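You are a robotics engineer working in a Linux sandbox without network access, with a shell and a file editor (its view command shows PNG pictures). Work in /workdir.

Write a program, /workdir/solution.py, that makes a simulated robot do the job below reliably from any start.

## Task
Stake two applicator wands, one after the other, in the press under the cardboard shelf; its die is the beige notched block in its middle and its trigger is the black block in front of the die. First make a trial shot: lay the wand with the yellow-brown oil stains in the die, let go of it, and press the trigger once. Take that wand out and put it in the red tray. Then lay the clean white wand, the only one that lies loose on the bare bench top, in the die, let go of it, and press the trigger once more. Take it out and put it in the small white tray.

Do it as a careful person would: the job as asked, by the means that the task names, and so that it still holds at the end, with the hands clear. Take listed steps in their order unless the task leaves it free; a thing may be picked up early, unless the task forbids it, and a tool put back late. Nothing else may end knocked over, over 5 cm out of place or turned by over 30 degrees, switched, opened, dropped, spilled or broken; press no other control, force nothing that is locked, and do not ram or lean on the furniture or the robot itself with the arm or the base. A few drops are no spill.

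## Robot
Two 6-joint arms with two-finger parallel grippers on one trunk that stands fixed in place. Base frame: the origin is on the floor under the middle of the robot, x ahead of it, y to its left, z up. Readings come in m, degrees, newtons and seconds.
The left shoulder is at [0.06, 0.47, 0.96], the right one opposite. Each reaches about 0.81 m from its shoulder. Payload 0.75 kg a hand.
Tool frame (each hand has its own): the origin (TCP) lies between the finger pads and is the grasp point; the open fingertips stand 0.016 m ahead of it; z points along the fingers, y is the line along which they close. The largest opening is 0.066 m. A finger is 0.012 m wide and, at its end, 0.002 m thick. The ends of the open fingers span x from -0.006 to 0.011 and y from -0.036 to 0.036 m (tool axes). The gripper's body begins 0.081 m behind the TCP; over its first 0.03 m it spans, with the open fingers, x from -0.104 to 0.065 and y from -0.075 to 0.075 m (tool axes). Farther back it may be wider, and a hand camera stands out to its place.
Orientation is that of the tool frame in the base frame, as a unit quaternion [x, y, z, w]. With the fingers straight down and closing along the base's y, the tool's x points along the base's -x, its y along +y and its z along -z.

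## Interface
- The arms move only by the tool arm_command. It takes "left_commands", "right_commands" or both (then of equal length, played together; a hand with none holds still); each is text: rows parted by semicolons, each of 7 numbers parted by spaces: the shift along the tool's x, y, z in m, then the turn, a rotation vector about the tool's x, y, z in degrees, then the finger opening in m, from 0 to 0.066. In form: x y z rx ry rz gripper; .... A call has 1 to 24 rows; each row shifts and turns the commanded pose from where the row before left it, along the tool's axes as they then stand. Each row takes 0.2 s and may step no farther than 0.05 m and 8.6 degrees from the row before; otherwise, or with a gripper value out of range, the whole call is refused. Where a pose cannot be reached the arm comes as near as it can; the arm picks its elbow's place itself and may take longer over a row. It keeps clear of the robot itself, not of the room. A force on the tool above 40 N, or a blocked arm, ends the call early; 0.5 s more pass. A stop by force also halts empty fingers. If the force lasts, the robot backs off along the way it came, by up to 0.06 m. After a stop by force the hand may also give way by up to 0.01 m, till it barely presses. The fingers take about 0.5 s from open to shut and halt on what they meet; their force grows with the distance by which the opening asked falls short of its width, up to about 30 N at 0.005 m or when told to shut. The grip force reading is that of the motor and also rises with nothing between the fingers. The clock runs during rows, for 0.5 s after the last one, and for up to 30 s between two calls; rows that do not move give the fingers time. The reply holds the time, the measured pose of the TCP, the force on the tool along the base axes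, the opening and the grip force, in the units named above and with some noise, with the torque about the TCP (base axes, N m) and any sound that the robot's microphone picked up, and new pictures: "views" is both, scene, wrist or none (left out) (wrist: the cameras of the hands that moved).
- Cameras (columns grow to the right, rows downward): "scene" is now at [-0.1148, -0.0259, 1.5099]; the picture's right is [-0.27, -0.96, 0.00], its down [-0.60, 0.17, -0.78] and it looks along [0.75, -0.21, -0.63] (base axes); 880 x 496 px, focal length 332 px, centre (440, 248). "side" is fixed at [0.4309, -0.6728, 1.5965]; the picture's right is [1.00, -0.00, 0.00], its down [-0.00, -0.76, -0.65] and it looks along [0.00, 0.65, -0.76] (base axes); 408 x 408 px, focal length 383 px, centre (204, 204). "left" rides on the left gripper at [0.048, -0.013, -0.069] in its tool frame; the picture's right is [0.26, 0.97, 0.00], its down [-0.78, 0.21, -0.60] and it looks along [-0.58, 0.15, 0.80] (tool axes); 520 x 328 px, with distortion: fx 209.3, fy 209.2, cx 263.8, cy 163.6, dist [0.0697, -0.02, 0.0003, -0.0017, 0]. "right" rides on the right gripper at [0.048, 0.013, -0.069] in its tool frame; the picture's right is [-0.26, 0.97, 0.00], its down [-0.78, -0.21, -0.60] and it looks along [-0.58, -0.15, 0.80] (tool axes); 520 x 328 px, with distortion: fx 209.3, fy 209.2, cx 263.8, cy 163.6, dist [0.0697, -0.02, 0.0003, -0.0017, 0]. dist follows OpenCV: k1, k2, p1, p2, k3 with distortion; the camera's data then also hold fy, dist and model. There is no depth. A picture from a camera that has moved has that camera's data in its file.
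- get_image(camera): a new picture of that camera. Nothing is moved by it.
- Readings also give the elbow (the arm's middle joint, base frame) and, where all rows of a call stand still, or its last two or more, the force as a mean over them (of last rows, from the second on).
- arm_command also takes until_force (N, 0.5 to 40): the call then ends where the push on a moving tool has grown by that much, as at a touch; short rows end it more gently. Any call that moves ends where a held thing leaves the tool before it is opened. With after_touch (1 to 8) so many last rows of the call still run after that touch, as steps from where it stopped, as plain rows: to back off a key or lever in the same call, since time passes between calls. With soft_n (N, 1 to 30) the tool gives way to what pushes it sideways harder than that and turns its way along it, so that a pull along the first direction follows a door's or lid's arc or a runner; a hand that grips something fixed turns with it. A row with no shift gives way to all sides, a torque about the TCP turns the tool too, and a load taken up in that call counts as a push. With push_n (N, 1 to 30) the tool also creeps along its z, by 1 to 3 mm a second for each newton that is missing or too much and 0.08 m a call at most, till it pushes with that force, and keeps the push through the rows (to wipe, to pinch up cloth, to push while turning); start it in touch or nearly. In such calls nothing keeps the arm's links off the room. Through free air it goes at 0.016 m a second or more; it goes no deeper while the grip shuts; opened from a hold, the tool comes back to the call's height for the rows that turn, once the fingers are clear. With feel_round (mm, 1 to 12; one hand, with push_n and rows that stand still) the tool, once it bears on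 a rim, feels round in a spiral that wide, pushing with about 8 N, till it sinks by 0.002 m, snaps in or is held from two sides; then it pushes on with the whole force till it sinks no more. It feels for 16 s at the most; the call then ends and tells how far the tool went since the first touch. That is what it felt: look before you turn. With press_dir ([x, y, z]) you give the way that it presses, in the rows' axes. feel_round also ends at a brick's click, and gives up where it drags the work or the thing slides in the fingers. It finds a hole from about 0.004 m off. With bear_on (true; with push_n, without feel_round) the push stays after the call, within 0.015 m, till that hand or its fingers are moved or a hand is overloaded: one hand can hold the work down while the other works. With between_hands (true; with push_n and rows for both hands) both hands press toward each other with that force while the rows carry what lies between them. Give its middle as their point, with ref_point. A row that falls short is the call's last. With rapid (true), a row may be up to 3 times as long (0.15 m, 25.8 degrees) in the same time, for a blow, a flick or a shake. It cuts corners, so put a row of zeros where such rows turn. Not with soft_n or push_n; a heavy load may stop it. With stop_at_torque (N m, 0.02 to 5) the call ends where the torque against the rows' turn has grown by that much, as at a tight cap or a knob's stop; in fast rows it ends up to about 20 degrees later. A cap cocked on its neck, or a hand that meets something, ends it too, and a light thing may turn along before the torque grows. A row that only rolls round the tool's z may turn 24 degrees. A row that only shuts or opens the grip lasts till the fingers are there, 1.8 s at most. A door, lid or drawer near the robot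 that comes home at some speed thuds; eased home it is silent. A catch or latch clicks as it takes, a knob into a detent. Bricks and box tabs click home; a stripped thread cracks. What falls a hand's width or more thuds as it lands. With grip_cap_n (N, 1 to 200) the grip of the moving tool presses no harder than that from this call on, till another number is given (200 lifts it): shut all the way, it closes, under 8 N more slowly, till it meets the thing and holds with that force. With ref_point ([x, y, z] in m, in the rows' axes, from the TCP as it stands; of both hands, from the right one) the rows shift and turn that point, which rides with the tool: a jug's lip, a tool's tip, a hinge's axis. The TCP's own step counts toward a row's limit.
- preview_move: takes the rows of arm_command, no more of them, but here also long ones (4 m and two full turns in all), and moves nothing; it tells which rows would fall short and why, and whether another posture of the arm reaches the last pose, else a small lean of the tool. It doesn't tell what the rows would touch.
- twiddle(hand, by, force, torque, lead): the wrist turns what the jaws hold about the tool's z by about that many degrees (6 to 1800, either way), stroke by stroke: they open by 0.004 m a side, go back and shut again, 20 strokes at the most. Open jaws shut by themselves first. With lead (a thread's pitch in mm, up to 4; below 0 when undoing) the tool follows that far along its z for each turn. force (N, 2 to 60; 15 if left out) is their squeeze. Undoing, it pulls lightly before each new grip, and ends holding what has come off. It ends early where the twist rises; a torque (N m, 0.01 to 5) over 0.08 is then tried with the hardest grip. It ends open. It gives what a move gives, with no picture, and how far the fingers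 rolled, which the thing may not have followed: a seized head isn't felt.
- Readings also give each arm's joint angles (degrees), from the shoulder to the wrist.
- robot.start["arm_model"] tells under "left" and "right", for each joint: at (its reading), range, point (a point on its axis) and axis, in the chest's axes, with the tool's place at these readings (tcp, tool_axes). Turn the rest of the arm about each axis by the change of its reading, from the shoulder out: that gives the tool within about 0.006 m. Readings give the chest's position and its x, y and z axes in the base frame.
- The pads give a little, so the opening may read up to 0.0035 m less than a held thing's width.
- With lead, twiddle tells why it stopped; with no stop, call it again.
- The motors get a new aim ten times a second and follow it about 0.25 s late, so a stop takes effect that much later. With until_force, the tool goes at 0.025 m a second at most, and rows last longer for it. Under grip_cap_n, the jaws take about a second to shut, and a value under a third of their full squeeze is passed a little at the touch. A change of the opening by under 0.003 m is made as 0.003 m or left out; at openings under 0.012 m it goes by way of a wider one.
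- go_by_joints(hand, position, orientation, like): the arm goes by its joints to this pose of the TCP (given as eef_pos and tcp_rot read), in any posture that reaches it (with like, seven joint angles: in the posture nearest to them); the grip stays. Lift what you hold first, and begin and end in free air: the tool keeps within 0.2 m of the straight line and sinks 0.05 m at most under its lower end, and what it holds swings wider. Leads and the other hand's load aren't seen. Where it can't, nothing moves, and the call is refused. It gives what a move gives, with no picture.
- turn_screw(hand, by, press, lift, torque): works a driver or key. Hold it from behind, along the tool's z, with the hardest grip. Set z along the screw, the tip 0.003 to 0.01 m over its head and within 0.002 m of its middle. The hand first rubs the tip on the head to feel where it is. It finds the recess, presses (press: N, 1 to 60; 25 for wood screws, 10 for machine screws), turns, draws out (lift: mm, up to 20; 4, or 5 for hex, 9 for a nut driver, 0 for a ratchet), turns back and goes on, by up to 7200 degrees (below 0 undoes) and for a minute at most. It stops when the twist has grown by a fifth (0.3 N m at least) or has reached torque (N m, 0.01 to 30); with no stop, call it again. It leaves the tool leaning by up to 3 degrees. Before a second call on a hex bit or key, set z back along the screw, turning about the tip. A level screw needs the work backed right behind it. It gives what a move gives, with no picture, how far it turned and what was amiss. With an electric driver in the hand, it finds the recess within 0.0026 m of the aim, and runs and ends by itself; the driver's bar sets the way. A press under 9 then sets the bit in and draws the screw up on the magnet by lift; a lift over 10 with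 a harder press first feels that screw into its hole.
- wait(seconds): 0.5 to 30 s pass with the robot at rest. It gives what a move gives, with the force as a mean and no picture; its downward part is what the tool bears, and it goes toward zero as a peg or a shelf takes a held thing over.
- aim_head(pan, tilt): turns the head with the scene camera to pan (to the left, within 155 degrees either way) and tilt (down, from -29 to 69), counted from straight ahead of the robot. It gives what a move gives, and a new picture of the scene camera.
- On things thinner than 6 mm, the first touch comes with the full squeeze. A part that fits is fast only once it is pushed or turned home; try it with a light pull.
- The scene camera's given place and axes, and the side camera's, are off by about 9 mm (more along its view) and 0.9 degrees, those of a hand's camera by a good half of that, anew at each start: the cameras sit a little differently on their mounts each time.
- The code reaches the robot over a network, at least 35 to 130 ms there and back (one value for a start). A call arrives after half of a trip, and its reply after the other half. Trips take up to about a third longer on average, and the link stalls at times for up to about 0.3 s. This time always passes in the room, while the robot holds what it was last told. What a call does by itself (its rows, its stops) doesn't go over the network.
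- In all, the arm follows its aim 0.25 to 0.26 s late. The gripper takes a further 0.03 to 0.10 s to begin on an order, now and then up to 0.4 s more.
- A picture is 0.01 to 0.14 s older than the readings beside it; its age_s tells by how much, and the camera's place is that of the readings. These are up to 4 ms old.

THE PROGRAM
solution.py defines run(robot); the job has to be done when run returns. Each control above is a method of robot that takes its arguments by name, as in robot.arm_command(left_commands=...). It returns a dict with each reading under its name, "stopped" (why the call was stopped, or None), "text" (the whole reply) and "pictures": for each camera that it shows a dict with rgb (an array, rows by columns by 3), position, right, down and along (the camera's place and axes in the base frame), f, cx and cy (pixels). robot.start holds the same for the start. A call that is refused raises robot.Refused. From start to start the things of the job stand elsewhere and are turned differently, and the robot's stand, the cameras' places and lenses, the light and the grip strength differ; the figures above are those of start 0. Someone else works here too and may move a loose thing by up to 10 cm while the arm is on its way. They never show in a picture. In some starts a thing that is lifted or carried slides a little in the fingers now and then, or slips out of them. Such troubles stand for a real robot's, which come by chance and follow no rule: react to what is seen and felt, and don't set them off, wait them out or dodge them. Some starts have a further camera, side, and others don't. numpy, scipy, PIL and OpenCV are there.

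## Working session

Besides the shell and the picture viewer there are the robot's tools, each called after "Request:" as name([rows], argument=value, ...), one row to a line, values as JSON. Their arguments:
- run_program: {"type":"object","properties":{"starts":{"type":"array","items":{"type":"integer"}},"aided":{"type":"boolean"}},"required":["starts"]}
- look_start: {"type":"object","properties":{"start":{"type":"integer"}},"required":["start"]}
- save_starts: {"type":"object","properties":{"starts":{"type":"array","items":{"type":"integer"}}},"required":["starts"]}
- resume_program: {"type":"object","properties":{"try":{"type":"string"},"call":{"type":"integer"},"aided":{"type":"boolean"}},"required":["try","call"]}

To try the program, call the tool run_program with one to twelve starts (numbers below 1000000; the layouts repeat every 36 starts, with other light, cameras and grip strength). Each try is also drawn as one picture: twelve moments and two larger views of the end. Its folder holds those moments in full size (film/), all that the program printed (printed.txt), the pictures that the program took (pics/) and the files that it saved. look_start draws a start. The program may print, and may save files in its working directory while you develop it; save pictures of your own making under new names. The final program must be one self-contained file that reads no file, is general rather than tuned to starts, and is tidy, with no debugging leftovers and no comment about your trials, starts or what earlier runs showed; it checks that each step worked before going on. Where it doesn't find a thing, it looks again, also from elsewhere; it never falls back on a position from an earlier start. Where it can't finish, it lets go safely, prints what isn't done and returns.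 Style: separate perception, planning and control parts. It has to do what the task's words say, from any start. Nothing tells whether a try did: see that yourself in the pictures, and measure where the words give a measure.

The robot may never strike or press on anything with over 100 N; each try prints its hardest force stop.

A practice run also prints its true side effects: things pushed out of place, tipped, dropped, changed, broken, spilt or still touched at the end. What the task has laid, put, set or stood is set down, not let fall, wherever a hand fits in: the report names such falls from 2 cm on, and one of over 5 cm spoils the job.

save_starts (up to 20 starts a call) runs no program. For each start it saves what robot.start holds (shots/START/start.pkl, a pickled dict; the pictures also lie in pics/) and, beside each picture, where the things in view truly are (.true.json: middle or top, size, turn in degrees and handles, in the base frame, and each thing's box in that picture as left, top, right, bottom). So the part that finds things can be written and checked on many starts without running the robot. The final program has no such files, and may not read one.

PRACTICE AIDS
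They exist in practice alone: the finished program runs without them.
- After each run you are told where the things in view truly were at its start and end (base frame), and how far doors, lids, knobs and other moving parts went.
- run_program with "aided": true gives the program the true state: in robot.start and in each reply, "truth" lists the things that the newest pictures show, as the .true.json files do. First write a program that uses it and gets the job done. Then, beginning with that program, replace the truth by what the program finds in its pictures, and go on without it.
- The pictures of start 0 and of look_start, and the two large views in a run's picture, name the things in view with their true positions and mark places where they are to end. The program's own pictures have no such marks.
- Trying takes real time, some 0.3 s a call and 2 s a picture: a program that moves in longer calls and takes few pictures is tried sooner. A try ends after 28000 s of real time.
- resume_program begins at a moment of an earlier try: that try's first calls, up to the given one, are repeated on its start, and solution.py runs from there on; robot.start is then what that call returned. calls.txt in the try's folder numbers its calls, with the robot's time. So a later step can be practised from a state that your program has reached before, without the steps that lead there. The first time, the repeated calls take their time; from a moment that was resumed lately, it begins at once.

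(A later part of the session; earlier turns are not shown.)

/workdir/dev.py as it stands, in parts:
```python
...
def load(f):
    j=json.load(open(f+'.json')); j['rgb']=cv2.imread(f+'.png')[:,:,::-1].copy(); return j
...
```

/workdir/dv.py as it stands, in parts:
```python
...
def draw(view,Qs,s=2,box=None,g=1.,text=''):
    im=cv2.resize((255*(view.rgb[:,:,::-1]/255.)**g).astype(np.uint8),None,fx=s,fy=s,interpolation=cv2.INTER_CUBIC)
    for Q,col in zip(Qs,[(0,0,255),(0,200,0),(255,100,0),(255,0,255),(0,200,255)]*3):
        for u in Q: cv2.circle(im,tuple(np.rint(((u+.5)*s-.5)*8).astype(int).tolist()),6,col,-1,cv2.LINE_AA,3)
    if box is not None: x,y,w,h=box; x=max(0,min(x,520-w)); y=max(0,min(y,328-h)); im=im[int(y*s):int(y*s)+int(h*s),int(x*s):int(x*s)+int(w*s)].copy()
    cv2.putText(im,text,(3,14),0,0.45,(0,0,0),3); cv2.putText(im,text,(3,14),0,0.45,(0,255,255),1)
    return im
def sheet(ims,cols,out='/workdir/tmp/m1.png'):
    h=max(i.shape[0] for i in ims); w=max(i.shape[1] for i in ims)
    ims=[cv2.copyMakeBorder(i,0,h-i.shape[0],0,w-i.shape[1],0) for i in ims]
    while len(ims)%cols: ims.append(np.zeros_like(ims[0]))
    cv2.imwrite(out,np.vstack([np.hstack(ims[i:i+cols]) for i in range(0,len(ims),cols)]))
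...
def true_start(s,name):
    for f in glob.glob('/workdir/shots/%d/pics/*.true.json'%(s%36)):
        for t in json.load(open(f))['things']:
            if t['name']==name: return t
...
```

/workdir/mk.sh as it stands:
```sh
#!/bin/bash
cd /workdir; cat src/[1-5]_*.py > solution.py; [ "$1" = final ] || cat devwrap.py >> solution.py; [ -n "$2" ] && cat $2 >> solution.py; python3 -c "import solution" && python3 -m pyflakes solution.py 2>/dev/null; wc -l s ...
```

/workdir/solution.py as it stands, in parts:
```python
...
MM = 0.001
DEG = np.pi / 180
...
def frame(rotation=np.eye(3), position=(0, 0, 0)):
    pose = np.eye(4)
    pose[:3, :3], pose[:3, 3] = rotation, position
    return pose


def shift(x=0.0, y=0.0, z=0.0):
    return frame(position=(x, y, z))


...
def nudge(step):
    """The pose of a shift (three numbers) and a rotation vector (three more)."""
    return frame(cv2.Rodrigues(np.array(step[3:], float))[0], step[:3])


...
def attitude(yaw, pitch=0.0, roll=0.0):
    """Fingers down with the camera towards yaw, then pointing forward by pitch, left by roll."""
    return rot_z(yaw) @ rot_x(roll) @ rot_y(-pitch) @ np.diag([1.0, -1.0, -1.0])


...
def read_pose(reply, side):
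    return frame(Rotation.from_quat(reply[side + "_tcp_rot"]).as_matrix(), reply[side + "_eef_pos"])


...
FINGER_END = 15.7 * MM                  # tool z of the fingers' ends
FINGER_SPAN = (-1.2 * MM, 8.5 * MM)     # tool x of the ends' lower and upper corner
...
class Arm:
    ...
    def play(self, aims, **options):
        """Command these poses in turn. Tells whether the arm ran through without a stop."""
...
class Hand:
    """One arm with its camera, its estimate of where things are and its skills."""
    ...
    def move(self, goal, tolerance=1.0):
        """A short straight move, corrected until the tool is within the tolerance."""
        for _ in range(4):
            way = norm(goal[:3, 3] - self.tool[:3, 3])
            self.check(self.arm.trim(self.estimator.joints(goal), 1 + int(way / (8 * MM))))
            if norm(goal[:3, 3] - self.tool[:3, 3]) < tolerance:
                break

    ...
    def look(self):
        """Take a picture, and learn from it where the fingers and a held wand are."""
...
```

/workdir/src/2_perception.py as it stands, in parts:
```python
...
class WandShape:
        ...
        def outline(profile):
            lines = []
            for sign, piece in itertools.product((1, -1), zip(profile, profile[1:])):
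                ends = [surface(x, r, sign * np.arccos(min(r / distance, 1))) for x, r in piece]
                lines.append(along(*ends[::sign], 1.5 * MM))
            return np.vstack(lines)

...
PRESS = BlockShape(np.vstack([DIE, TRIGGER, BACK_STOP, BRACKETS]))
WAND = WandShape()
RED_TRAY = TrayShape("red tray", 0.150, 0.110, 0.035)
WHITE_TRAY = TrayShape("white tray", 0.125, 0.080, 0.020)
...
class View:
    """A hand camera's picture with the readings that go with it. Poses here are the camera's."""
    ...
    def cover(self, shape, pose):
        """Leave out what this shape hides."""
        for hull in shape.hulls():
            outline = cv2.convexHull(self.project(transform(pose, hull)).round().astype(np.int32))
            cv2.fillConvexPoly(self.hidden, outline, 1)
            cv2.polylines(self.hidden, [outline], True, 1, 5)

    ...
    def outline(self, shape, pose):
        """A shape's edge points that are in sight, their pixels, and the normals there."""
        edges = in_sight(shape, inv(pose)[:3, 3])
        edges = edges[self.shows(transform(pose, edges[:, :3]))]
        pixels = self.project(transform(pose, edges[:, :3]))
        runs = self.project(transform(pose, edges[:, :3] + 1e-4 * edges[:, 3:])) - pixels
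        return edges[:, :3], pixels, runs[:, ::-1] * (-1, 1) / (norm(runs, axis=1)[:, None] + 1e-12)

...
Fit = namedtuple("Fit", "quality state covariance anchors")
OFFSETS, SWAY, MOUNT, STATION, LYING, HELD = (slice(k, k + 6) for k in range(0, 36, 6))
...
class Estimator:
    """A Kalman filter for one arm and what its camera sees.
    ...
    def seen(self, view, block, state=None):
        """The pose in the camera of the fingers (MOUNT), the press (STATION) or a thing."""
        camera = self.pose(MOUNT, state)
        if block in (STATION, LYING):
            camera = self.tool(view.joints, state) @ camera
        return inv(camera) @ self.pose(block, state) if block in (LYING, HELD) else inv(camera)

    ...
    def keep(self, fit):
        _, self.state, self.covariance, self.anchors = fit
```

```bash
cd /workdir; head -150 runs/011_start1/printed.txt | cut -c1-170
```

```text
== right find_press #2
   #7 travel ([-40.  -0. 125.] y-0 p35 r6) err [2.4 0.5 3.9]
   #8 press q0.69 tool ([-37.6   0.4 128.9] y0 p36 r6)
   #9 travel ([-30. -50. 105.] y-0 p35 r6) err [ 3.1  0.3 -1.5]
   #10 press q0.70 tool ([-26.9 -49.3 103.1] y0 p35 r6)
== right find_tray #10
   #11 travel ([  40. -390.  200.] y-15 p38 r0) err [-2.8  1.6  2.7]
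   #12 lying q0.47 ([ 166.4 -435.    -0.7] h171.4 d0.1)
== right find_wand #12
   #13 travel ([ -40. -310.  130.] y-5 p35 r0) err [4.7 0.  4.4]
   #14 lying q0.67 ([ -14.  -285.8    8.5] h-91.8 d0.2) err [ 5.5  1.2 -0.5] dh -2 tilt 90 intool [-59.8 -23.8 115. ]
== right grasp #14
   #15 travel ([ -13.8 -280.5   64.7] y-92 p10 r0) err [-1.   2.8  0.3]
   #16 lying q0.62 ([ -18.3 -288.2    8.8] h-90.2 d0.2) err [ 1.7 -1.2 -0.2] dh -0 tilt 90 intool [ 1.   1.9 54.1]
   #17 move ([ -18.2 -282.9   38. ] y-90 p10 r-0) err [ 2.1  1.6  1.   0.4 -0.4  1. ]
   #18 lying q0.61 ([ -18.7 -288.7    9. ] h-90.2 d0.6) err [ 1.2 -1.7 -0.2] dh -0 tilt 90 intool [ 2.   2.1 29.5]
   #19 move ([ -18.7 -283.4   25.1] y-90 p10 r0) err [ 1.   1.2  0.5  0.2 -0.2 -0.2]
   #20 lying q0.56 ([ -18.6 -288.7    8.9] h-90.2 d0.7) err [ 1.3 -1.7 -0.3] dh -0 tilt 90 intool [ 3.3  0.8 17.6]
   #21 move ([ -18.6 -283.4   20.1] y-90 p10 r0) err [ 0.7  0.1  0.5  0.2 -0.2 -0.3]
   #22 lying q0.58 ([ -18.6 -288.7    8.9] h-90.2 d0.8) err [ 1.4 -1.7 -0.3] dh -0 tilt 90 intool [ 3.2  0.6 12.3]
   #23 fingers 0 -> 17.4 force 9.7
   #24 move ([ -18.5 -284.5   64.1] y-90 p10 r0) err [-0.7  0.9 -2.5 -0.6 -0.2 -0.1]
   #25 held q0.82 ([ -18.9 -287.9   52. ] h-90.2 d0.0) err [ 2.1 -0.9  1. ] dh -1 tilt 90 intool [ 2.5  0.1 11.2]
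== right lower #25
   #26 travel ([ -19.2 -298.8   67.1] y-15 p10 r0) err [1.6 3.2 3. ]
   #28 move ([ -19.2 -298.8   30.1] y-15 p10 r0) err [1.  1.3 0.1 0.6 0.5 0.2]
   #32 move ([ -19.2 -298.8   22.1] y-15 p10 r0) err [-2.2  0.2 -0.8 -0.  -0.2  0.1]
   #33 held q0.63 ([ -16.7 -299.6   11.3] h-15.0 d-0.1) err [ 2.8 -0.   1.4] dh -1 tilt 90 intool [ 2.4  0.1 11.4]
== right release #33
   #34 fingers 28 -> 28.5 force 0.1
   #35 move ([ -20.7 -298.5   67.2] y-15 p10 r0) err [-0.8  1.3 -1.7  0.4 -0.4  0.3]
   #36 fingers 66 -> 66.0 force 0.1
== right grasp #36
   #37 travel ([ -24.4 -297.6   63.7] y-15 p30 r0) err [4.1 3.2 3.2]
   #38 lying q0.58 ([ -13.7 -292.9    8.6] h-15.8 d-0.1) err [3.7 0.5 0.7] dh -163 tilt 96 intool [-25.7  -2.9  54.4]
   #40 move ([ -21.4 -290.7   36.3] y-16 p30 r0) err [1.2 2.2 1.  0.4 0.  0.2]
   #41 lying q0.52 ([ -13.3 -292.6    8.4] h-15.7 d-0.3) err [4.1 0.8 0.5] dh -163 tilt 96 intool [-8.9  2.7 29.5]
   #42 move ([ -21.  -290.5   23.1] y-16 p30 r0) err [ 0.1  1.3  0.3  0.3 -0.1 -0.1]
   #43 lying q0.50 ([ -13.2 -292.4    8.2] h-15.7 d-0.7) err [4.2 1.  0.4] dh -163 tilt 96 intool [-1.1  1.5 17.9]
   #47 move ([ -20.9 -290.2   17.9] y-16 p30 r-0) err [ 1.1  0.2  0.8  0.4 -0.3 -0.1]
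   #48 lying q0.54 ([ -13.1 -292.1    8.1] h-15.8 d-1.0) err [4.2 1.3 0.4] dh -163 tilt 96 intool [ 0.5  0.4 13.2]
   #49 fingers 0 -> 17.7 force 10.4
   #50 move ([ -20.2 -291.8   64.2] y-16 p29 r0) err [-3.3  2.3 -1.9  0.  -0.7 -0.3]
   #51 held q0.60 ([ -17.9 -290.9   50.2] h-15.5 d1.5) err [ 3.5  0.5 -1.2] dh -159 tilt 97 intool [ 0.7 -0.4 12.6]
== right lay_in_die #51
   #52 travel ([-23.6  -0.4 104.5] y0 p29 r0) err [0.2 0.4 0.1]
   #53 held q0.57 ([-17.2   0.5  92.6] h-0.5 d0.8) err [ 0.8  0.3 -1.7] dh -161 tilt 97 intool [ 0.6 -0.5 12.2]
   #53 press q0.64 tool ([-24.5  -0.2 101. ] y0 p29 r-0)
   #55 move ([-23.3  -0.6  81.2] y1 p28 r0) err [ 0.9 -0.3  0.1  0.1  0.1  0.3]
   #56 held q0.63 ([-13.3  -0.5  70.9] h-0.5 d1.4) err [ 2.7  0.4 -3.5] dh -158 tilt 97 intool [ 3.2 -0.6 13.2]
   #56 press q0.63 tool ([-22.2  -1.   81.2] y0 p28 r0)
   #59 move ([-26.   -0.7  68.9] y1 p28 r0) err [-0.   0.5  0.7 -0.3 -0.2 -0.1]
   #60 held q0.56 ([-17.    0.7  59.8] h-0.1 d1.8) err [ 3.   0.7 -3.8] dh -159 tilt 98 intool [ 3.3 -0.7 13. ]
   #60 press q0.65 tool ([-25.8  -0.1  69.7] y1 p28 r-0)
   #62 move ([-26.   -0.8  58.7] y1 p28 r0) err [ 0.6  0.4 -0.1  0.2  0.2 -0.1]
   #63 held q0.68 ([-16.5   0.5  48.5] h0.2 d1.5) err [ 2.5  0.5 -4. ] dh -164 tilt 95 intool [ 3.2 -0.8 12.9]
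   #63 press q0.62 tool ([-25.5  -0.3  58.2] y1 p28 r0)
== right release #63
   #64 fingers 28 -> 28.5 force 0.0
   #65 move ([-25.9  -0.5 102.7] y1 p29 r0) err [-0.9 -0.5 -6.4 -0.5 -0.6 -0.3]
   #66 fingers 66 -> 66.0 force 0.1
   #67 press q0.71 tool ([-26.4  -0.5  97.8] y1 p28 r-0)
   #67 lying q0.58 ([-18.1  -0.4  45.4] h0.5 d1.0) err [ 1.9 -0.3 -0.9] dh 179 tilt 90 intool [-17.3  -0.2  50.1]
== right press_trigger #67
   #68 travel ([-17.8 -25.   96.2] y-0 p30 r4) err [1.7 1.7 3. ]
   #69 press q0.65 tool ([-16.2 -23.9  99.3] y0 p30 r4)
   #70 fingers 0 -> 0.0 force 14.7
   #72 move ([-17.8 -25.   66.2] y-0 p30 r4) err [-0.   0.6  0.1  0.5  0.2 -0.1]
   #73 press q0.63 tool ([-17.4 -24.5  66.1] y0 p30 r5)
   #77 move ([-17.8 -25.   56.2] y-0 p30 r4) err [-0.1  2.   1.9 -0.4 -0.2  0.2]
press 3 [-0.3  2.6  7. ] [-6.3, -9.7, 4.0] [] [-0.0]
press 1 [-0.4  2.4  5.2] [-5.3, -7.8, 4.9] [] [-0.0]
press -1 [-0.2  2.6  3.7] [-4.5, -5.2, 5.6] [] [-0.0]
press -3 [-0.2  2.5  1.7] [-4.5, -6.6, 5.1] [] [-0.0]
press -5 [-0.   2.6  0.2] [-5.4, -7.5, 6.3] [] [0.0001]
press -7 [ 0.6  3.2 -0.1] [-2.5, -1.9, 6.4] [] [0.0005]
   #84 !! None heard: click
press -9 [ 0.6  3.2 -1.9] [-4.4, -4.2, 7.7] ['heard: click'] [0.0021]
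press -11 [ 0.7  3.7 -2.8] [-3.5, -4.8, 7.8] [] [0.003]
   #86 move ([-17.1 -21.3  93.4] y-0 p30 r4) err [-0.6 -1.9 -5.2 -0.6 -0.2 -0.3]
   #87 fingers 66 -> 65.7 force 0.2
== right grasp #87
   #88 travel ([-26.1  -0.5 100.1] y0 p30 r0) err [ 0.1 -0.9  2. ]
   #89 press q0.69 tool ([-26.2  -1.4 102.3] y0 p30 r-0)
   #89 lying q0.61 ([-18.1   0.8  45.5] h-0.3 d0.7) err [ 0.9  0.7 -0.7] dh 180 tilt 90 intool [-21.4  -2.2  53.2]
   #90 move ([-26.1   0.8  73.2] y-0 p30 r0) err [ 1.7  1.5  1.4  0.2  0.4 -0. ]
   #91 press q0.64 tool ([-24.    2.3  74.6] y-0 p30 r0)
   #91 lying q0.59 ([-18.    0.6  46. ] h-0.1 d0.9) err [ 1.   0.6 -0.3] dh 180 tilt 90 intool [-9.3  1.8 27.7]
   #93 move ([-26.    0.6  60.7] y-0 p30 r0) err [ 0.4 -0.7 -0.3 -0.2  0.2  0.1]
   #94 press q0.65 tool ([-25.7  -0.   60.3] y-0 p30 r-0)
   #94 lying q0.56 ([-18.    0.5  46.2] h-0.1 d1.1) err [ 1.   0.5 -0.2] dh 180 tilt 90 intool [-0.5 -0.6 16.1]
   #95 move ([-26.    0.5  55.9] y-0 p30 r0) err [-0.5 -0.3 -0.1 -0.3 -0.2 -0. ]
   #96 press q0.66 tool ([-26.5  -0.2  54.7] y-0 p30 r-0)
   #96 lying q0.58 ([-18.    0.4  46.3] h-0.1 d1.3) err [ 1.   0.4 -0. ] dh 180 tilt 90 intool [ 3.2 -0.7 11.5]
   #97 fingers 0 -> 17.4 force 12.1
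   #98 move ([-26.6  -0.1  98.7] y-0 p30 r-0) err [-1.3 -1.8 -6.3 -0.8 -0.6 -0.1]
   #99 held q0.77 ([-18.9  -1.8  85.6] h-0.2 d0.8) err [2.1 0.1 1.4] dh -178 tilt 91 intool [ 4.1  0.2 10.8]
== right lay_in_tray #99
== right lower #99
   #101 travel ([ 137.9 -430.4   66.8] y-9 p30 r-0) err [-1.1  2.7 -0.2]
   #102 move ([ 137.9 -430.4   29.8] y-9 p30 r-0) err [ 0.3  2.3  1.5  0.4 -0.1  0.1]
   #103 move ([ 137.9 -430.4   21.8] y-9 p30 r-0) err [-0.5  0.2 -0.6 -0.1 -0.2 -0.2]
   #104 held q0.85 ([ 146.3 -431.7   14.2] h-8.5 d0.5) err [ 4.1 -1.2  1.1] dh -179 tilt 90 intool [ 4.1  0.1 10.7]
== right release #104
   #105 fingers 28 -> 28.2 force 0.1
   #106 move ([ 138.3 -430.7   66.5] y-9 p30 r-0) err [-2.2  2.5 -5.5  0.8 -0.8  0.5]
   #107 fingers 66 -> 66.0 force 0.0
== right withdraw #108
   #109 travel ([-150. -300.  250.] y-10 p20 r-0) err [-0.1 -1.1  4.4]
== left find_press #109
   #114 travel ([-40.   0. 125.] y-0 p35 r-6) err [-0.2  0.6 -0.7]
   #115 press q0.68 tool ([-41.3   1.7 123.5] y-0 p35 r-6)
   #116 travel ([-30.  50. 105.] y-0 p35 r-6) err [-0.  -0.8 -1.4]
   #117 press q0.70 tool ([-30.5  49.4 103.3] y0 p35 r-6)
== left find_tray #117
   #118 travel ([ 40. 390. 200.] y15 p38 r0) err [-2.5 -0.9  2.3]
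   #119 lying q1.00 ([113.7 378.    0.1] h0.2 d0.0)
== left find_wand #119
   #120 travel ([-40. 310. 130.] y5 p35 r0) err [0.9 0.6 4.6]
   #121 lying q0.94 ([ 25.8 313.    8.8] h-160.7 d0.2) err [-0.3 -1.6 -0.3] dh 0 tilt 90 intool [-21.8   2.  140.8]
== left grasp #121
   #122 travel ([ 18.2 310.4  63.5] y19 p30 r0) err [-3.9  1.  -3.5]
   #123 lying q0.87 ([ 25.8 313.3   8.5] h-160.7 d-0.0) err [-0.3 -1.3 -0.4] dh 0 tilt 90 intool [-16.1   1.7  51.3]
   #124 move ([ 18.2 310.7  36.2] y19 p30 r0) err [ 0.3  0.2  0.2  0.1  0.1 -0.3]
   #125 lying q0.72 ([ 25.4 313.6   8.6] h-160.6 d0.3) err [-0.6 -1.  -0.5] dh 0 tilt 90 intool [-7.5 -0.2 27.2]
   #127 move ([ 17.8 310.9  23.3] y19 p30 r0) err [ 0.7 -0.5 -0.1 -0.7  0.1  0.1]
   #128 lying q0.51 ([ 24.9 314.    8.7] h-160.6 d0.8) err [-1.1 -0.6 -0.5] dh 0 tilt 90 intool [ 0.4 -0.5 15. ]
   #132 move ([ 17.4 311.3  18.4] y19 p30 r0) err [-1.3 -1.2 -0.8 -0.1 -0.6  0.1]
   #133 lying q0.43 ([ 24.6 314.2   8.8] h-160.6 d1.1) err [-1.4 -0.5 -0.6] dh 0 tilt 90 intool [ 5.  -0.5 11.7]
   #134 fingers 0 -> 17.4 force 10.1
   #135 move ([ 14.7 309.9  61.1] y19 p29 r0) err [-0.5 -0.6  2.  -0.2 -0.2 -0.1]
   #136 held q0.88 ([ 23.5 312.7  56.4] h-161.2 d-0.8) err [-0.6 -0.8  1.7] dh -0 tilt 90 intool [ 5.2 -0.1 10.9]
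== left lower #136
   #138 travel ([-24.2 319.   69.2] y-151 p10 r4) err [-2.9  0.5  1.8]
   #139 move ([-24.2 319.   32.2] y-151 p10 r4) err [ 1.7 -1.6  1.8  0.5  0.3  0.3]
   #140 move ([-24.2 319.   24.2] y-151 p10 r4) err [ 0.3 -0.7 -1.2  0.   0.1 -0.3]
   #141 held q0.77 ([-30.1 314.3  13.8] h30.2 d-19.6) err [-0.2 -0.7  2.5] dh 50 tilt 70 intool [ 5.5 -0.1 10.6]
== left release #141
   #142 fingers 28 -> 28.5 force 0.0
   #143 move ([-24.4 318.7  67.8] y-151 p10 r4) err [-0.9 -0.5  0.2 -0.1  0.3  0.4]
   #144 fingers 66 -> 66.0 force 0.1
== left grasp #144
   #146 travel ([-37.  310.2  63.7] y30 p30 r0) err [-1.  -2.   4.1]
   #147 lying q0.76 ([-25.9 316.5   8.9] h28.7 d-0.4) err [-1.  -1.4 -0. ] dh -0 tilt 90 intool [-16.   -1.9  59.2]
   #148 move ([-33.  312.6  36.6] y29 p30 r0) err [ 1.2  0.9 -0.6  0.   0.1 -0.1]
   #149 lying q0.78 ([-25.8 316.9   9. ] h28.9 d-0.3) err [-0.9 -0.9  0.1] dh -0 tilt 90 intool [-6.6  0.3 26. ]
   #150 move ([-32.8 313.1  23.7] y29 p30 r0) err [-0.8  0.6  1.2  0.2  0.1  0.3]
   #151 lying q0.82 ([-25.9 317.    9. ] h28.9 d-0.0) err [-1.  -0.8  0. ] dh -0 tilt 90 intool [-0.5  1.  17.6]
   #155 move ([-32.9 313.2  18.7] y29 p30 r0) err [-0.1 -0.1  0.1  0.2 -0.2 -0. ]
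   #156 lying q0.60 ([-25.9 317.1   9.1] h28.9 d0.2) err [-1.1 -0.7  0. ] dh -0 tilt 90 intool [ 2.3 -0.2 12.2]
```

View /workdir/runs/011_start1/film.png

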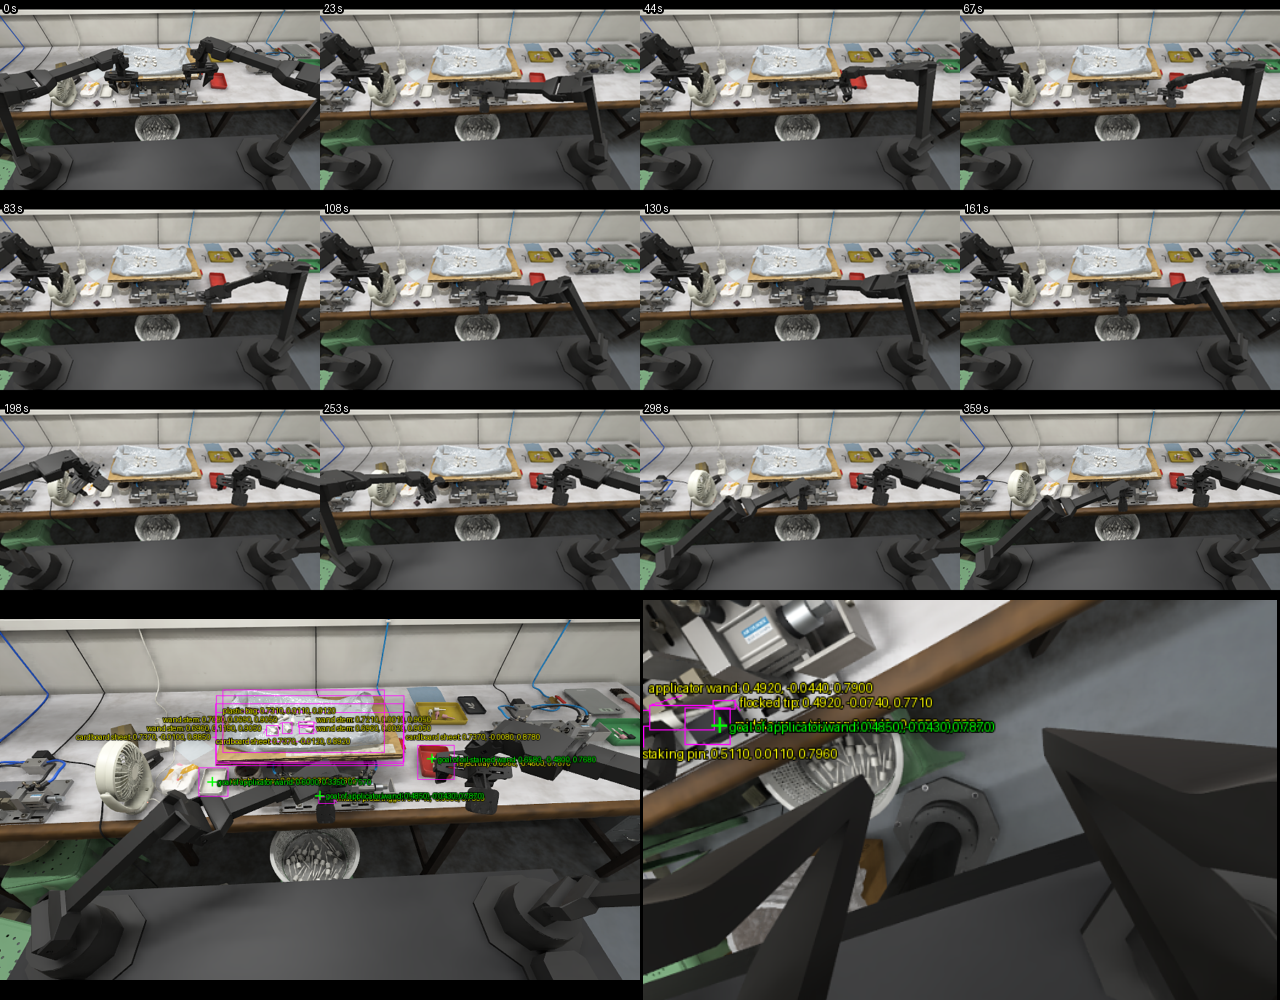

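```bash
cd /workdir; sed -n 151,175p runs/011_start1/printed.txt | cut -c1-170; cat > pv.py <<'EOF'
import sys,pickle,cv2,numpy as np
from dv import *
# pv.py run n1,n2,... [scale] [box]
L=pickle.load(open(glob.glob('runs/%s*/log.pkl'%sys.argv[1])[0],'rb')); N=[int(x) for x in sys.argv[2].split(',')]
s=float(sys.argv[3]) if len(sys.argv)>3 else 1.5; box=eval(sys.argv[4]) if len(sys.argv)>4 else (110,0,300,220); ov=len(sys.argv)>5
ims=[]
for n in N:
    e=[e for e in L if e['n']==n and 'r' in e][0]; side=[k for k in e['r']['pictures'] if k in('left','right')][0]; v=View(e['r'],side); Q=[]
    if ov:
        for t in [t for t in L if t['n']==n and t['name']=='track' and t['block']!=MOUNT]:
            est=Estimator(side,L[0]['r']); est.keep(Fit(*t['fit'])); sh={'WandShape':WAND,'BlockShape':PRESS,'red tray':RED_TRAY,'white tray':WHITE_TRAY}[t['shape']]
            v.cover(v.fingers,est.seen(v,MOUNT)); Q.append(v.outline(sh,est.seen(v,t['block']))[1])
    ims.append(draw(v,Q,s,box,text='#%d'%n))
sheet(ims,min(len(ims),max(1,int(1560/ims[0].shape[1]))))
EOF
python3 pv.py 011 173,177,180,183,197,63,67,73,89; python3 - <<'EOF'
import pickle
L=pickle.load(open('/workdir/runs/011_start1/log.pkl','rb'))
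for e in L:
    if 'r' in e and 176<=e['n']<=197:
        print(e['n'],[(t['centre'],t.get('yaw'),t.get('tilt')) for t in e['r'].get('truth',[]) if t['name']=='applicator wand'])
EOF
```

```text
   #157 fingers 0 -> 17.4 force 10.1
   #158 move ([-31.9 311.8  63.7] y29 p30 r0) err [-0.6 -0.4  3.6 -0.  -0.3 -0.2]
   #159 held q0.65 ([-25.9 315.2  58.3] h29.8 d0.4) err [-0.2 -0.4  1.2] dh -1 tilt 90 intool [ 1.5 -0.4 12.1]
== left lay_in_die #159
   #160 travel ([-24.1  -0.3 103.7] y-1 p29 r-0) err [0.3 0.1 0.9]
   #161 held q0.75 ([-16.3   0.2  95.5] h-0.1 d1.6) err [1.6 0.2 0. ] dh -5 tilt 92 intool [ 1.5 -0.3 11.9]
   #161 press q0.69 tool ([-23.3   0.2 106.1] y-1 p29 r0)
   #162 move ([-24.   -0.2  80.5] y-1 p29 r-0) err [ 0.5  0.6 -0.   0.1 -0.1  0.3]
   #163 held q0.86 ([-16.6   0.6  70.5] h-0.1 d1.7) err [ 1.4 -0.4  1. ] dh -5 tilt 92 intool [ 1.6 -0.2 11.7]
   #163 press q0.65 tool ([-23.6   0.3  80. ] y-1 p29 r0)
   #167 move ([-24.   -0.1  68.3] y-1 p29 r-0) err [-0.3  0.7 -4.1 -0.  -0.1  0.3]
   #168 held q0.85 ([-17.4   0.9  55.2] h-0.6 d1.7) err [ 1.6 -0.3  1.7] dh -6 tilt 92 intool [ 1.6 -0.3 11.3]
   #168 press q0.62 tool ([-24.3   0.6  64.5] y-1 p29 r0)
   #172 move ([-23.9  -0.2  57.8] y-1 p29 r-0) err [-1.4 -0.5 -0.4  0.2 -0.1  0.1]
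   #173 held q0.67 ([-18.7  -0.5  48.7] h0.4 d1.9) err [1.3 0.6 2.2] dh -4 tilt 91 intool [ 1.8 -0.3 10.9]
   #173 press q0.66 tool ([-25.3  -0.7  57.5] y-1 p29 r0)
== left release #173
   #174 fingers 28 -> 28.5 force 0.0
   #175 move ([-26.9  -0.1  97.7] y-1 p29 r0) err [-0.   0.5 -1.3  0.2 -0.   0.1]
   #176 fingers 66 -> 66.0 force 0.1
   #177 press q0.69 tool ([-27.1  -0.1  99.1] y-1 p29 r0)
   #177 lying q0.63 ([-18.2  -0.7  45.6] h-0.2 d0.8) err [ 1.8  0.2 -0.6] dh -0 tilt 90 intool [-17.8   1.   51.3]
== left withdraw #177
   #178 travel ([-150.  300.  250.] y10 p20 r0) err [-0.9  1.2  8.9]
== right press_trigger #178
176 [([0.482, -0.044, 0.796], 90.0, 90)]
177 [([0.482, -0.044, 0.796], 90.0, 90)]
178 [([0.482, -0.044, 0.796], 90.0, 90)]
179 [([0.482, -0.044, 0.796], 90.0, 90)]
180 [([0.482, -0.044, 0.796], 90.0, 90)]
181 [([0.482, -0.044, 0.796], 90.0, 90)]
182 [([0.482, -0.044, 0.796], 90.0, 90)]
183 [([0.482, -0.044, 0.796], 90.0, 90)]
184 [([0.482, -0.044, 0.796], 90.0, 90)]
185 [([0.482, -0.044, 0.796], 90.0, 90)]
186 [([0.482, -0.044, 0.796], 90.0, 90)]
187 [([0.486, -0.044, 0.793], 97.0, 100)]
188 [([0.492, -0.044, 0.788], 161.0, 119)]
189 [([0.492, -0.044, 0.787], 160.0, 120)]
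190 [([0.492, -0.044, 0.787], 160.0, 120)]
191 [([0.492, -0.044, 0.787], 160.0, 120)]
192 [([0.492, -0.044, 0.787], 160.0, 120)]
193 [([0.492, -0.044, 0.79], 159.0, 122)]
194 [([0.492, -0.044, 0.79], 159.0, 122)]
195 [([0.492, -0.044, 0.79], 159.0, 122)]
196 [([0.492, -0.044, 0.79], 159.0, 122)]
197 [([0.492, -0.044, 0.79], 159.0, 122)]
```

View /workdir/tmp/m1.png

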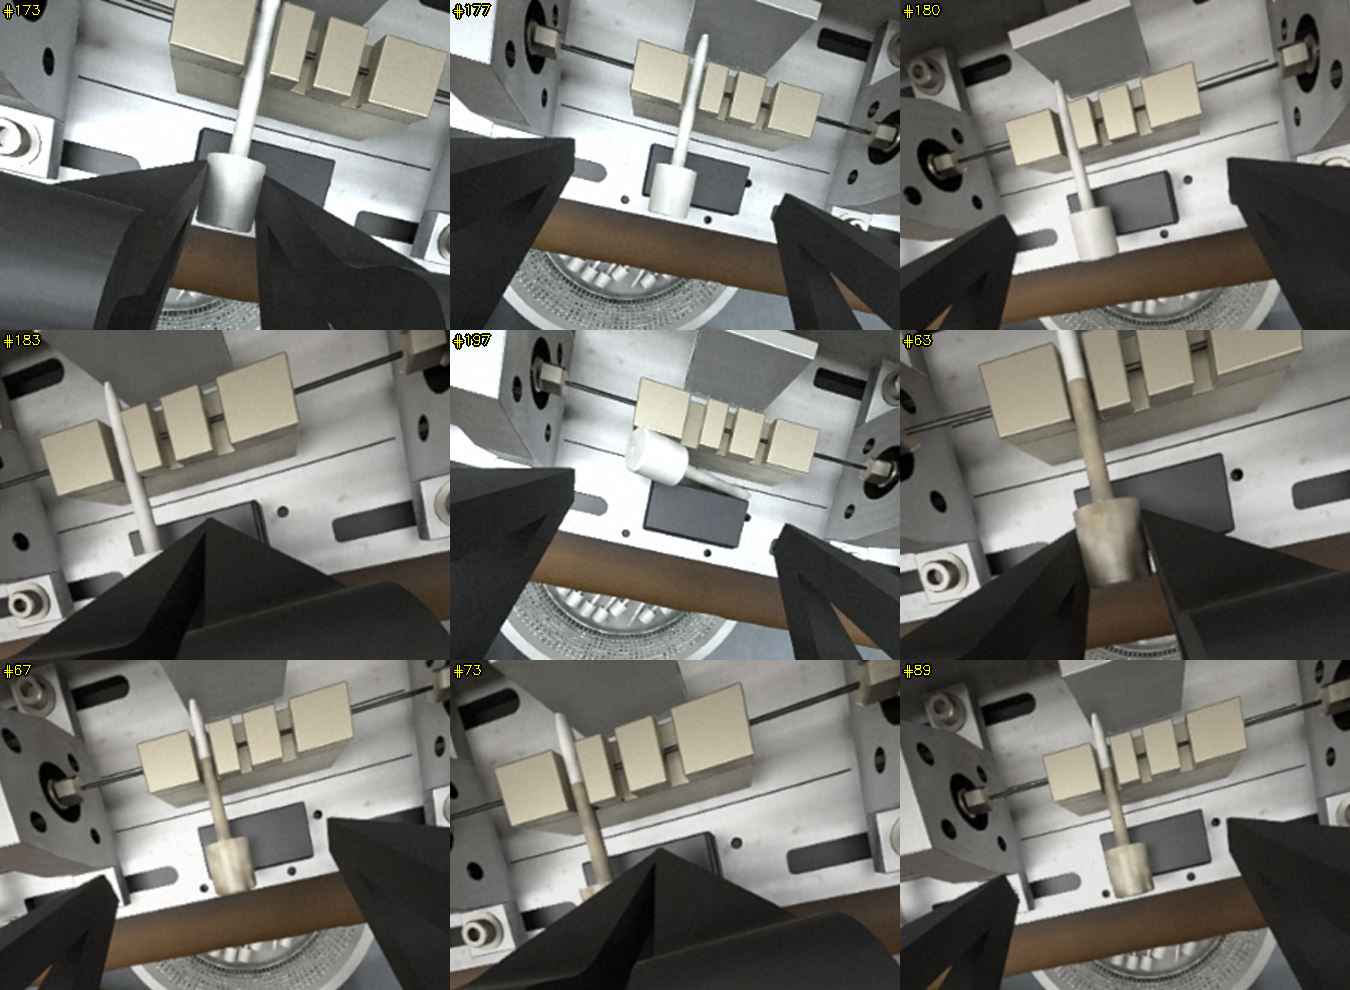

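```bash
cd /workdir; python3 - <<'EOF'
import pickle
L=pickle.load(open('/workdir/runs/011_start1/log.pkl','rb'))
for e in L:
    if 'r' in e and (185<=e['n']<=190 or 82<=e['n']<=87):
        print(e['n'],e['r']['time'])
        for t in e['r'].get('truth',[]):
            if any(k in t['name'] for k in ('pin','tip','trigger','applicator','oil')): print('    ',{k:v for k,v in t.items() if k not in('box','moves','shut_open')} if e['n'] in (185,82) else (t['name'],t['centre'],t.get('now'),t.get('yaw'),t.get('tilt')))
EOF
```

```text
82 143.3
     {'name': 'oil-stained wand', 'centre': [0.482, -0.043, 0.796], 'size': [0.018, 0.018, 0.054], 'yaw': -89.0, 'tilt': 90, 'foot_top_z': [0.784, 0.807]}
     {'name': 'middle press trigger', 'centre': [0.474, -0.055, 0.785], 'axis': [0.0, 0.0, -1.0], 'now': 0.0001}
     {'name': 'applicator wand', 'centre': [0.495, 0.266, 0.759], 'size': [0.018, 0.018, 0.054], 'yaw': -71.0, 'tilt': 90, 'foot_top_z': [0.747, 0.77]}
     {'name': 'flocked tip', 'centre': [0.517, -0.043, 0.796], 'size': [0.006, 0.005, 0.028], 'yaw': -87.0, 'tilt': 89, 'foot_top_z': [0.792, 0.8]}
     {'name': 'staking pin', 'centre': [0.511, -0.122, 0.796], 'axis': [0.0, 1.0, 0.0], 'now': -0.0}
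     {'name': 'staking pin', 'centre': [0.511, 0.011, 0.796], 'axis': [0.0, -1.0, 0.0], 'now': -0.0}
83 144.3
     ('oil-stained wand', [0.483, -0.043, 0.796], None, -87.0, 89)
     ('middle press trigger', [0.474, -0.055, 0.785], 0.0005, None, None)
     ('applicator wand', [0.495, 0.266, 0.759], None, -71.0, 90)
     ('flocked tip', [0.518, -0.043, 0.796], None, -85.0, 89)
     ('staking pin', [0.511, -0.122, 0.796], -0.0, None, None)
     ('staking pin', [0.511, 0.011, 0.796], -0.0, None, None)
84 145.4
     ('oil-stained wand', [0.482, -0.043, 0.796], None, -73.0, 87)
     ('middle press trigger', [0.474, -0.055, 0.783], 0.0021, None, None)
     ('applicator wand', [0.495, 0.266, 0.759], None, -71.0, 90)
     ('flocked tip', [0.517, -0.043, 0.797], None, 45.0, 87)
     ('staking pin', [0.511, -0.117, 0.796], 0.005, None, None)
     ('staking pin', [0.511, 0.006, 0.796], 0.005, None, None)
85 146.4
     ('oil-stained wand', [0.482, -0.043, 0.796], None, -75.0, 87)
     ('middle press trigger', [0.474, -0.055, 0.782], 0.003, None, None)
     ('applicator wand', [0.495, 0.266, 0.759], None, -71.0, 90)
     ('flocked tip', [0.517, -0.043, 0.797], None, 24.0, 87)
     ('staking pin', [0.511, -0.117, 0.796], 0.005, None, None)
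     ('staking pin', [0.511, 0.006, 0.796], 0.005, None, None)
86 148.5
     ('oil-stained wand', [0.483, -0.043, 0.796], None, -90.0, 90)
     ('middle press trigger', [0.474, -0.055, 0.785], -0.0, None, None)
     ('applicator wand', [0.495, 0.266, 0.759], None, -71.0, 90)
     ('flocked tip', [0.518, -0.043, 0.796], None, -81.0, 89)
     ('staking pin', [0.511, -0.122, 0.796], -0.0, None, None)
     ('staking pin', [0.511, 0.011, 0.796], -0.0, None, None)
87 150.3
     ('oil-stained wand', [0.483, -0.043, 0.796], None, -90.0, 90)
     ('middle press trigger', [0.474, -0.055, 0.785], -0.0, None, None)
     ('applicator wand', [0.495, 0.266, 0.759], None, -71.0, 90)
     ('flocked tip', [0.518, -0.043, 0.796], None, -81.0, 89)
     ('staking pin', [0.511, -0.122, 0.796], -0.0, None, None)
     ('staking pin', [0.511, 0.011, 0.796], -0.0, None, None)
185 339.3
     {'name': 'oil-stained wand', 'centre': [0.645, -0.476, 0.763], 'size': [0.018, 0.018, 0.054], 'yaw': -99.0, 'tilt': 90, 'foot_top_z': [0.751, 0.774]}
     {'name': 'middle press trigger', 'centre': [0.474, -0.055, 0.785], 'axis': [0.0, 0.0, -1.0], 'now': -0.0}
     {'name': 'applicator wand', 'centre': [0.482, -0.044, 0.796], 'size': [0.018, 0.018, 0.054], 'yaw': 90.0, 'tilt': 90, 'foot_top_z': [0.784, 0.807]}
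     {'name': 'flocked tip', 'centre': [0.517, -0.044, 0.796], 'size': [0.006, 0.005, 0.028], 'yaw': 88.0, 'tilt': 89, 'foot_top_z': [0.792, 0.8]}
     {'name': 'staking pin', 'centre': [0.511, -0.122, 0.796], 'axis': [0.0, 1.0, 0.0], 'now': -0.0}
     {'name': 'staking pin', 'centre': [0.511, 0.011, 0.796], 'axis': [0.0, -1.0, 0.0], 'now': -0.0}
186 340.4
     ('oil-stained wand', [0.645, -0.476, 0.763], None, -99.0, 90)
     ('middle press trigger', [0.474, -0.055, 0.785], 0.0002, None, None)
     ('applicator wand', [0.482, -0.044, 0.796], None, 90.0, 90)
     ('flocked tip', [0.517, -0.044, 0.796], None, 87.0, 89)
     ('staking pin', [0.511, -0.122, 0.796], -0.0, None, None)
     ('staking pin', [0.511, 0.011, 0.796], -0.0, None, None)
187 341.4
     ('oil-stained wand', [0.645, -0.476, 0.763], None, -99.0, 90)
     ('middle press trigger', [0.474, -0.055, 0.783], 0.0022, None, None)
     ('applicator wand', [0.486, -0.044, 0.793], None, 97.0, 100)
     ('flocked tip', [0.492, -0.077, 0.787], None, 99.0, 100)
     ('staking pin', [0.511, -0.116, 0.796], 0.006, None, None)
     ('staking pin', [0.511, 0.005, 0.796], 0.006, None, None)
188 342.5
     ('oil-stained wand', [0.645, -0.476, 0.763], None, -99.0, 90)
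     ('middle press trigger', [0.474, -0.055, 0.783], 0.0023, None, None)
     ('applicator wand', [0.492, -0.044, 0.788], None, 161.0, 119)
     ('flocked tip', [0.492, -0.075, 0.771], None, 161.0, 119)
     ('staking pin', [0.511, -0.116, 0.796], 0.006, None, None)
     ('staking pin', [0.511, 0.005, 0.796], 0.006, None, None)
189 343.5
     ('oil-stained wand', [0.645, -0.476, 0.763], None, -99.0, 90)
     ('middle press trigger', [0.474, -0.055, 0.782], 0.003, None, None)
     ('applicator wand', [0.492, -0.044, 0.787], None, 160.0, 120)
     ('flocked tip', [0.492, -0.075, 0.769], None, 160.0, 120)
     ('staking pin', [0.511, -0.116, 0.796], 0.006, None, None)
     ('staking pin', [0.511, 0.005, 0.796], 0.006, None, None)
190 344.6
     ('oil-stained wand', [0.645, -0.476, 0.763], None, -99.0, 90)
     ('middle press trigger', [0.474, -0.055, 0.782], 0.003, None, None)
     ('applicator wand', [0.492, -0.044, 0.787], None, 160.0, 120)
     ('flocked tip', [0.492, -0.075, 0.769], None, 160.0, 120)
     ('staking pin', [0.511, -0.116, 0.796], 0.006, None, None)
     ('staking pin', [0.511, 0.005, 0.796], 0.006, None, None)
```

```bash
cd /workdir; cat > exp1.py <<'EOF'
import numpy as np
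from scipy.spatial.transform import Rotation
def show(r,tag):
    T={}
    for t in r.get('truth',[]): T.setdefault(t['name'],t)
    f=lambda n:(T[n]['centre'],T[n].get('yaw'),T[n].get('tilt')) if n in T else None
    print(tag,f('applicator wand'),f('flocked tip'),[t['now'] for t in r['truth'] if 'now' in t and ('pin' in t['name'] or 'trig' in t['name'])],[l for l in r['text'].split('\n') if 'heard' in l])
def run(robot):
    R=Rotation.from_quat(robot.start['right_tcp_rot']).as_matrix()
    def go(dz,n,hold=0):
        d=R.T@[0,0,dz/n]; return robot.arm_command(right_commands='; '.join(['%f %f %f 0 0 0 0'%tuple(d)]*n+['0 0 0 0 0 0 0']*hold))
    show(robot.start,'start')
    show(go(-0.013,N,2),'down')
    show(go(0.04,3,1),'up')
N=1
EOF
cp exp1.py solution.py
```

```text
(no output)
```

Request:
resume_program(try="011_start1", call=184, aided=true)

```text
start 1: the program ran to its end; ended at 341 s after 2 calls; force stops 0; side effects: none; picture: runs/012_start1/film.png
truly, at the start (base frame, m): oil-stained wand middle [0.465, -0.347, 0.759], turned 0.0 degrees; middle press die top [0.485, -0.043, 0.787], turned -90.0 degrees; middle press trigger middle [0.474, -0.055, 0.785], slid to -0.0 (shut 0.0, open 0.003); reject tray middle [0.658, -0.48, 0.767], turned -9.0 degrees; applicator wand middle [0.495, 0.266, 0.759], turned -71.0 degrees; weighing tray middle [0.6, 0.335, 0.76], turned 0.0 degrees; flocked tip middle [0.461, 0.255, 0.759], turned -71.0 degrees; masking tape roll middle [0.604, 0.208, 0.803], turned -20.0 degrees; staking pin middle [0.511, -0.122, 0.796], slid to -0.0 (shut 0.0, open 0.006); wide tape roll middle [0.603, 0.206, 0.772], turned -70.0 degrees; wand stem middle [0.696, 0.119, 0.905], turned 128.0 degrees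; square bottle cap middle [0.485, 0.377, 0.763], turned -42.0 degrees; wand stem middle [0.708, 0.069, 0.905], turned 118.0 degrees; wand stem middle [0.694, 0.095, 0.905], turned -72.0 degrees; flocked tip middle [0.465, -0.382, 0.759], turned 0.0 degrees; wand stem middle [0.696, 0.002, 0.905], turned 146.0 degrees
truly, at the end (base frame, m): oil-stained wand middle [0.645, -0.476, 0.763], turned -99.0 degrees; middle press die top [0.485, -0.043, 0.787], turned -90.0 degrees; middle press trigger middle [0.474, -0.055, 0.785], slid to -0.0 (shut 0.0, open 0.003); reject tray middle [0.658, -0.48, 0.767], turned -9.0 degrees; applicator wand middle [0.318, -0.021, 0.472], turned 1.0 degrees; weighing tray middle [0.6, 0.335, 0.76], turned 0.0 degrees; staking pin middle [0.511, -0.122, 0.796], slid to -0.0 (shut 0.0, open 0.006); staking pin middle [0.511, 0.011, 0.796], slid to -0.0 (shut 0.0, open 0.006); wand stem middle [0.696, 0.002, 0.905], turned 146.0 degrees; wand stem middle [0.721, 0.001, 0.905], turned 178.0 degrees; wand stem middle [0.708, 0.069, 0.905], turned 118.0 degrees; cardboard sheet middle [0.737, -0.008, 0.878], turned -90.0 degrees; cardboard sheet middle [0.737, -0.01, 0.885], turned -91.0 degrees; cardboard sheet middle [0.737, -0.012, 0.892], turned -90.0 degrees; plastic bag middle [0.731, 0.011, 0.912]; wand stem middle [0.696, 0.119, 0.905], turned 128.0 degrees
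truly, parts that move: middle press trigger slides from 0 (shut) to 3 (open) mm: -0 at the start, -0 to 3 on the way, -0 at the end; staking pin slides from 0 (shut) to 6 (open) mm: -0 at the start, -0 to 6 on the way, -0 at the end; fan head turns from 0 (shut) to 45 (open) degrees: -0 at the start, -0 to -0 on the way, -0 at the end; fan rotor turns from 0 (shut) to 360 (open) degrees: 0 at the start, 0 to 0 on the way, 0 at the end; middle press air lever turns from 90 (shut) to 0 (open) degrees: 0 at the start, 0 to 0 on the way, 0 at the end
start ([0.482, -0.044, 0.796], 90.0, 90) ([0.517, -0.044, 0.796], 88.0, 89) [-0.0, -0.0] []
down ([0.319, 0.003, 0.489], -43.0, 52) None [0.003, 0.006] ['heard: click, thud, thud']
up ([0.318, -0.021, 0.472], 1.0, 109) None [-0.0, -0.0] []
```

```bash
cd /workdir; cat > mkres.py <<'EOF'
# mkres.py run call expfile : solution.py = src + devwrap + restored state + experiment
from dv import *
import base64,os
L=pickle.load(open(glob.glob('runs/%s*/log.pkl'%sys.argv[1])[0],'rb')); N=int(sys.argv[2])
st=L[0]['r']; S={s:dict(command=read_pose(st,s),opening=.066,fit=None,holding=False) for s in ('left','right')}
for e in L[1:]:
    if e['n']>N: break
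    if e['name']=='arm_command':
        for s in S:
            if s+'_commands' in e['args']:
                for row in e['args'][s+'_commands'].split(';'):
                    v=np.array(row.split(),float); S[s]['command']=S[s]['command']@nudge(np.r_[v[:3],v[3:6]*DEG]); S[s]['opening']=v[6]
                if e['r']['stopped']: S[s]['command']=read_pose(e['r'],s)
    if e['name']=='track': S[e['side']].update(fit=e['fit'],holding=e['holding'])
mini={k:v for k,v in st.items() if 'eef' in k or 'tcp' in k}; mini['pictures']={s:{k:v for k,v in st['pictures'][s].items() if k!='rgb'} for s in S}
org=np.array(true_start(int(glob.glob('runs/%s*'%sys.argv[1])[0].split('start')[1]),'middle press die')['top'])-[0,0,.037]
os.system('./mk.sh >/dev/null')
open('solution.py','a').write('''
import base64 as _b
_RS,_ST0,_S['org']=_pk.loads(_b.b64decode(%r))
def restore(robot):
    H=[]; now=robot.start; robot.start=_ST0
    for s in ('right','left'):
        h=Hand(robot,s); h.arm.reply=now; h.arm.command=_RS[s]['command']; h.arm.opening=_RS[s]['opening']; h.holding=_RS[s]['holding']
        if _RS[s]['fit']: h.estimator.keep(_RS[s]['fit'])
        h.estimator.last_joints=h.arm.joints; H.append(h)
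    return H
def show(r,tag,name='applicator wand'):
    T={}
    for t in r.get('truth',[]): T.setdefault(t['name'],[]).append(t)
    f=lambda n:[(np.round((np.array(t['centre'])-_S['org'])*1000).astype(int).tolist(),t.get('tilt')) for t in T.get(n,[]) if norm(np.array(t['centre'])-_S['org'])<.15]
    print('>>',tag,f(name),f('flocked tip'),[t['now'] for t in r['truth'] if 'now' in t and ('pin' in t['name'] or 'trig' in t['name'])],[l for l in r['text'].split('\\n') if 'heard' in l])
'''%base64.b64encode(pickle.dumps((S,mini,org)))+open(sys.argv[3]).read())
EOF
cat > exp2.py <<'EOF'
def _run(robot):
    right,left=restore(robot); h=right
    corner=shift(-FINGER_SPAN[0],0,-FINGER_END); at=lambda x,y,z:frame(attitude(0,30*DEG,4*DEG),(x*MM,y*MM,z*MM))@corner
    h.move(at(-11,-24,65),.003); h.move(at(-48,0,65),.003); h.move(at(-48,0,42),.001)
    for x in range(-41,-30):
        h.move(at(x,0,42),.003); show(h.arm.reply,'push %d'%x)
        t=[t for t in h.arm.reply['truth'] if t['name']=='applicator wand'][0]
        if t['centre'][0]-_S['org'][0]>-.0005: break
    h.move(at(-48,0,42),.003); h.move(at(-48,0,65),.003); h.move(at(-11,-24,65),.003); h.move(at(-11,-24,42),.001); h.look()
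    for k in range(3):
        show(h.arm.reply,'before')
        h.arm.play([shift(z=-.013)@h.arm.command]*3); show(h.arm.reply,'down')
        h.move(at(-11,-24,60),.01); show(h.arm.reply,'up'); h.move(at(-11,-24,42),.001)
EOF
python3 mkres.py 011 184 exp2.py
```

```text
(no output)
```

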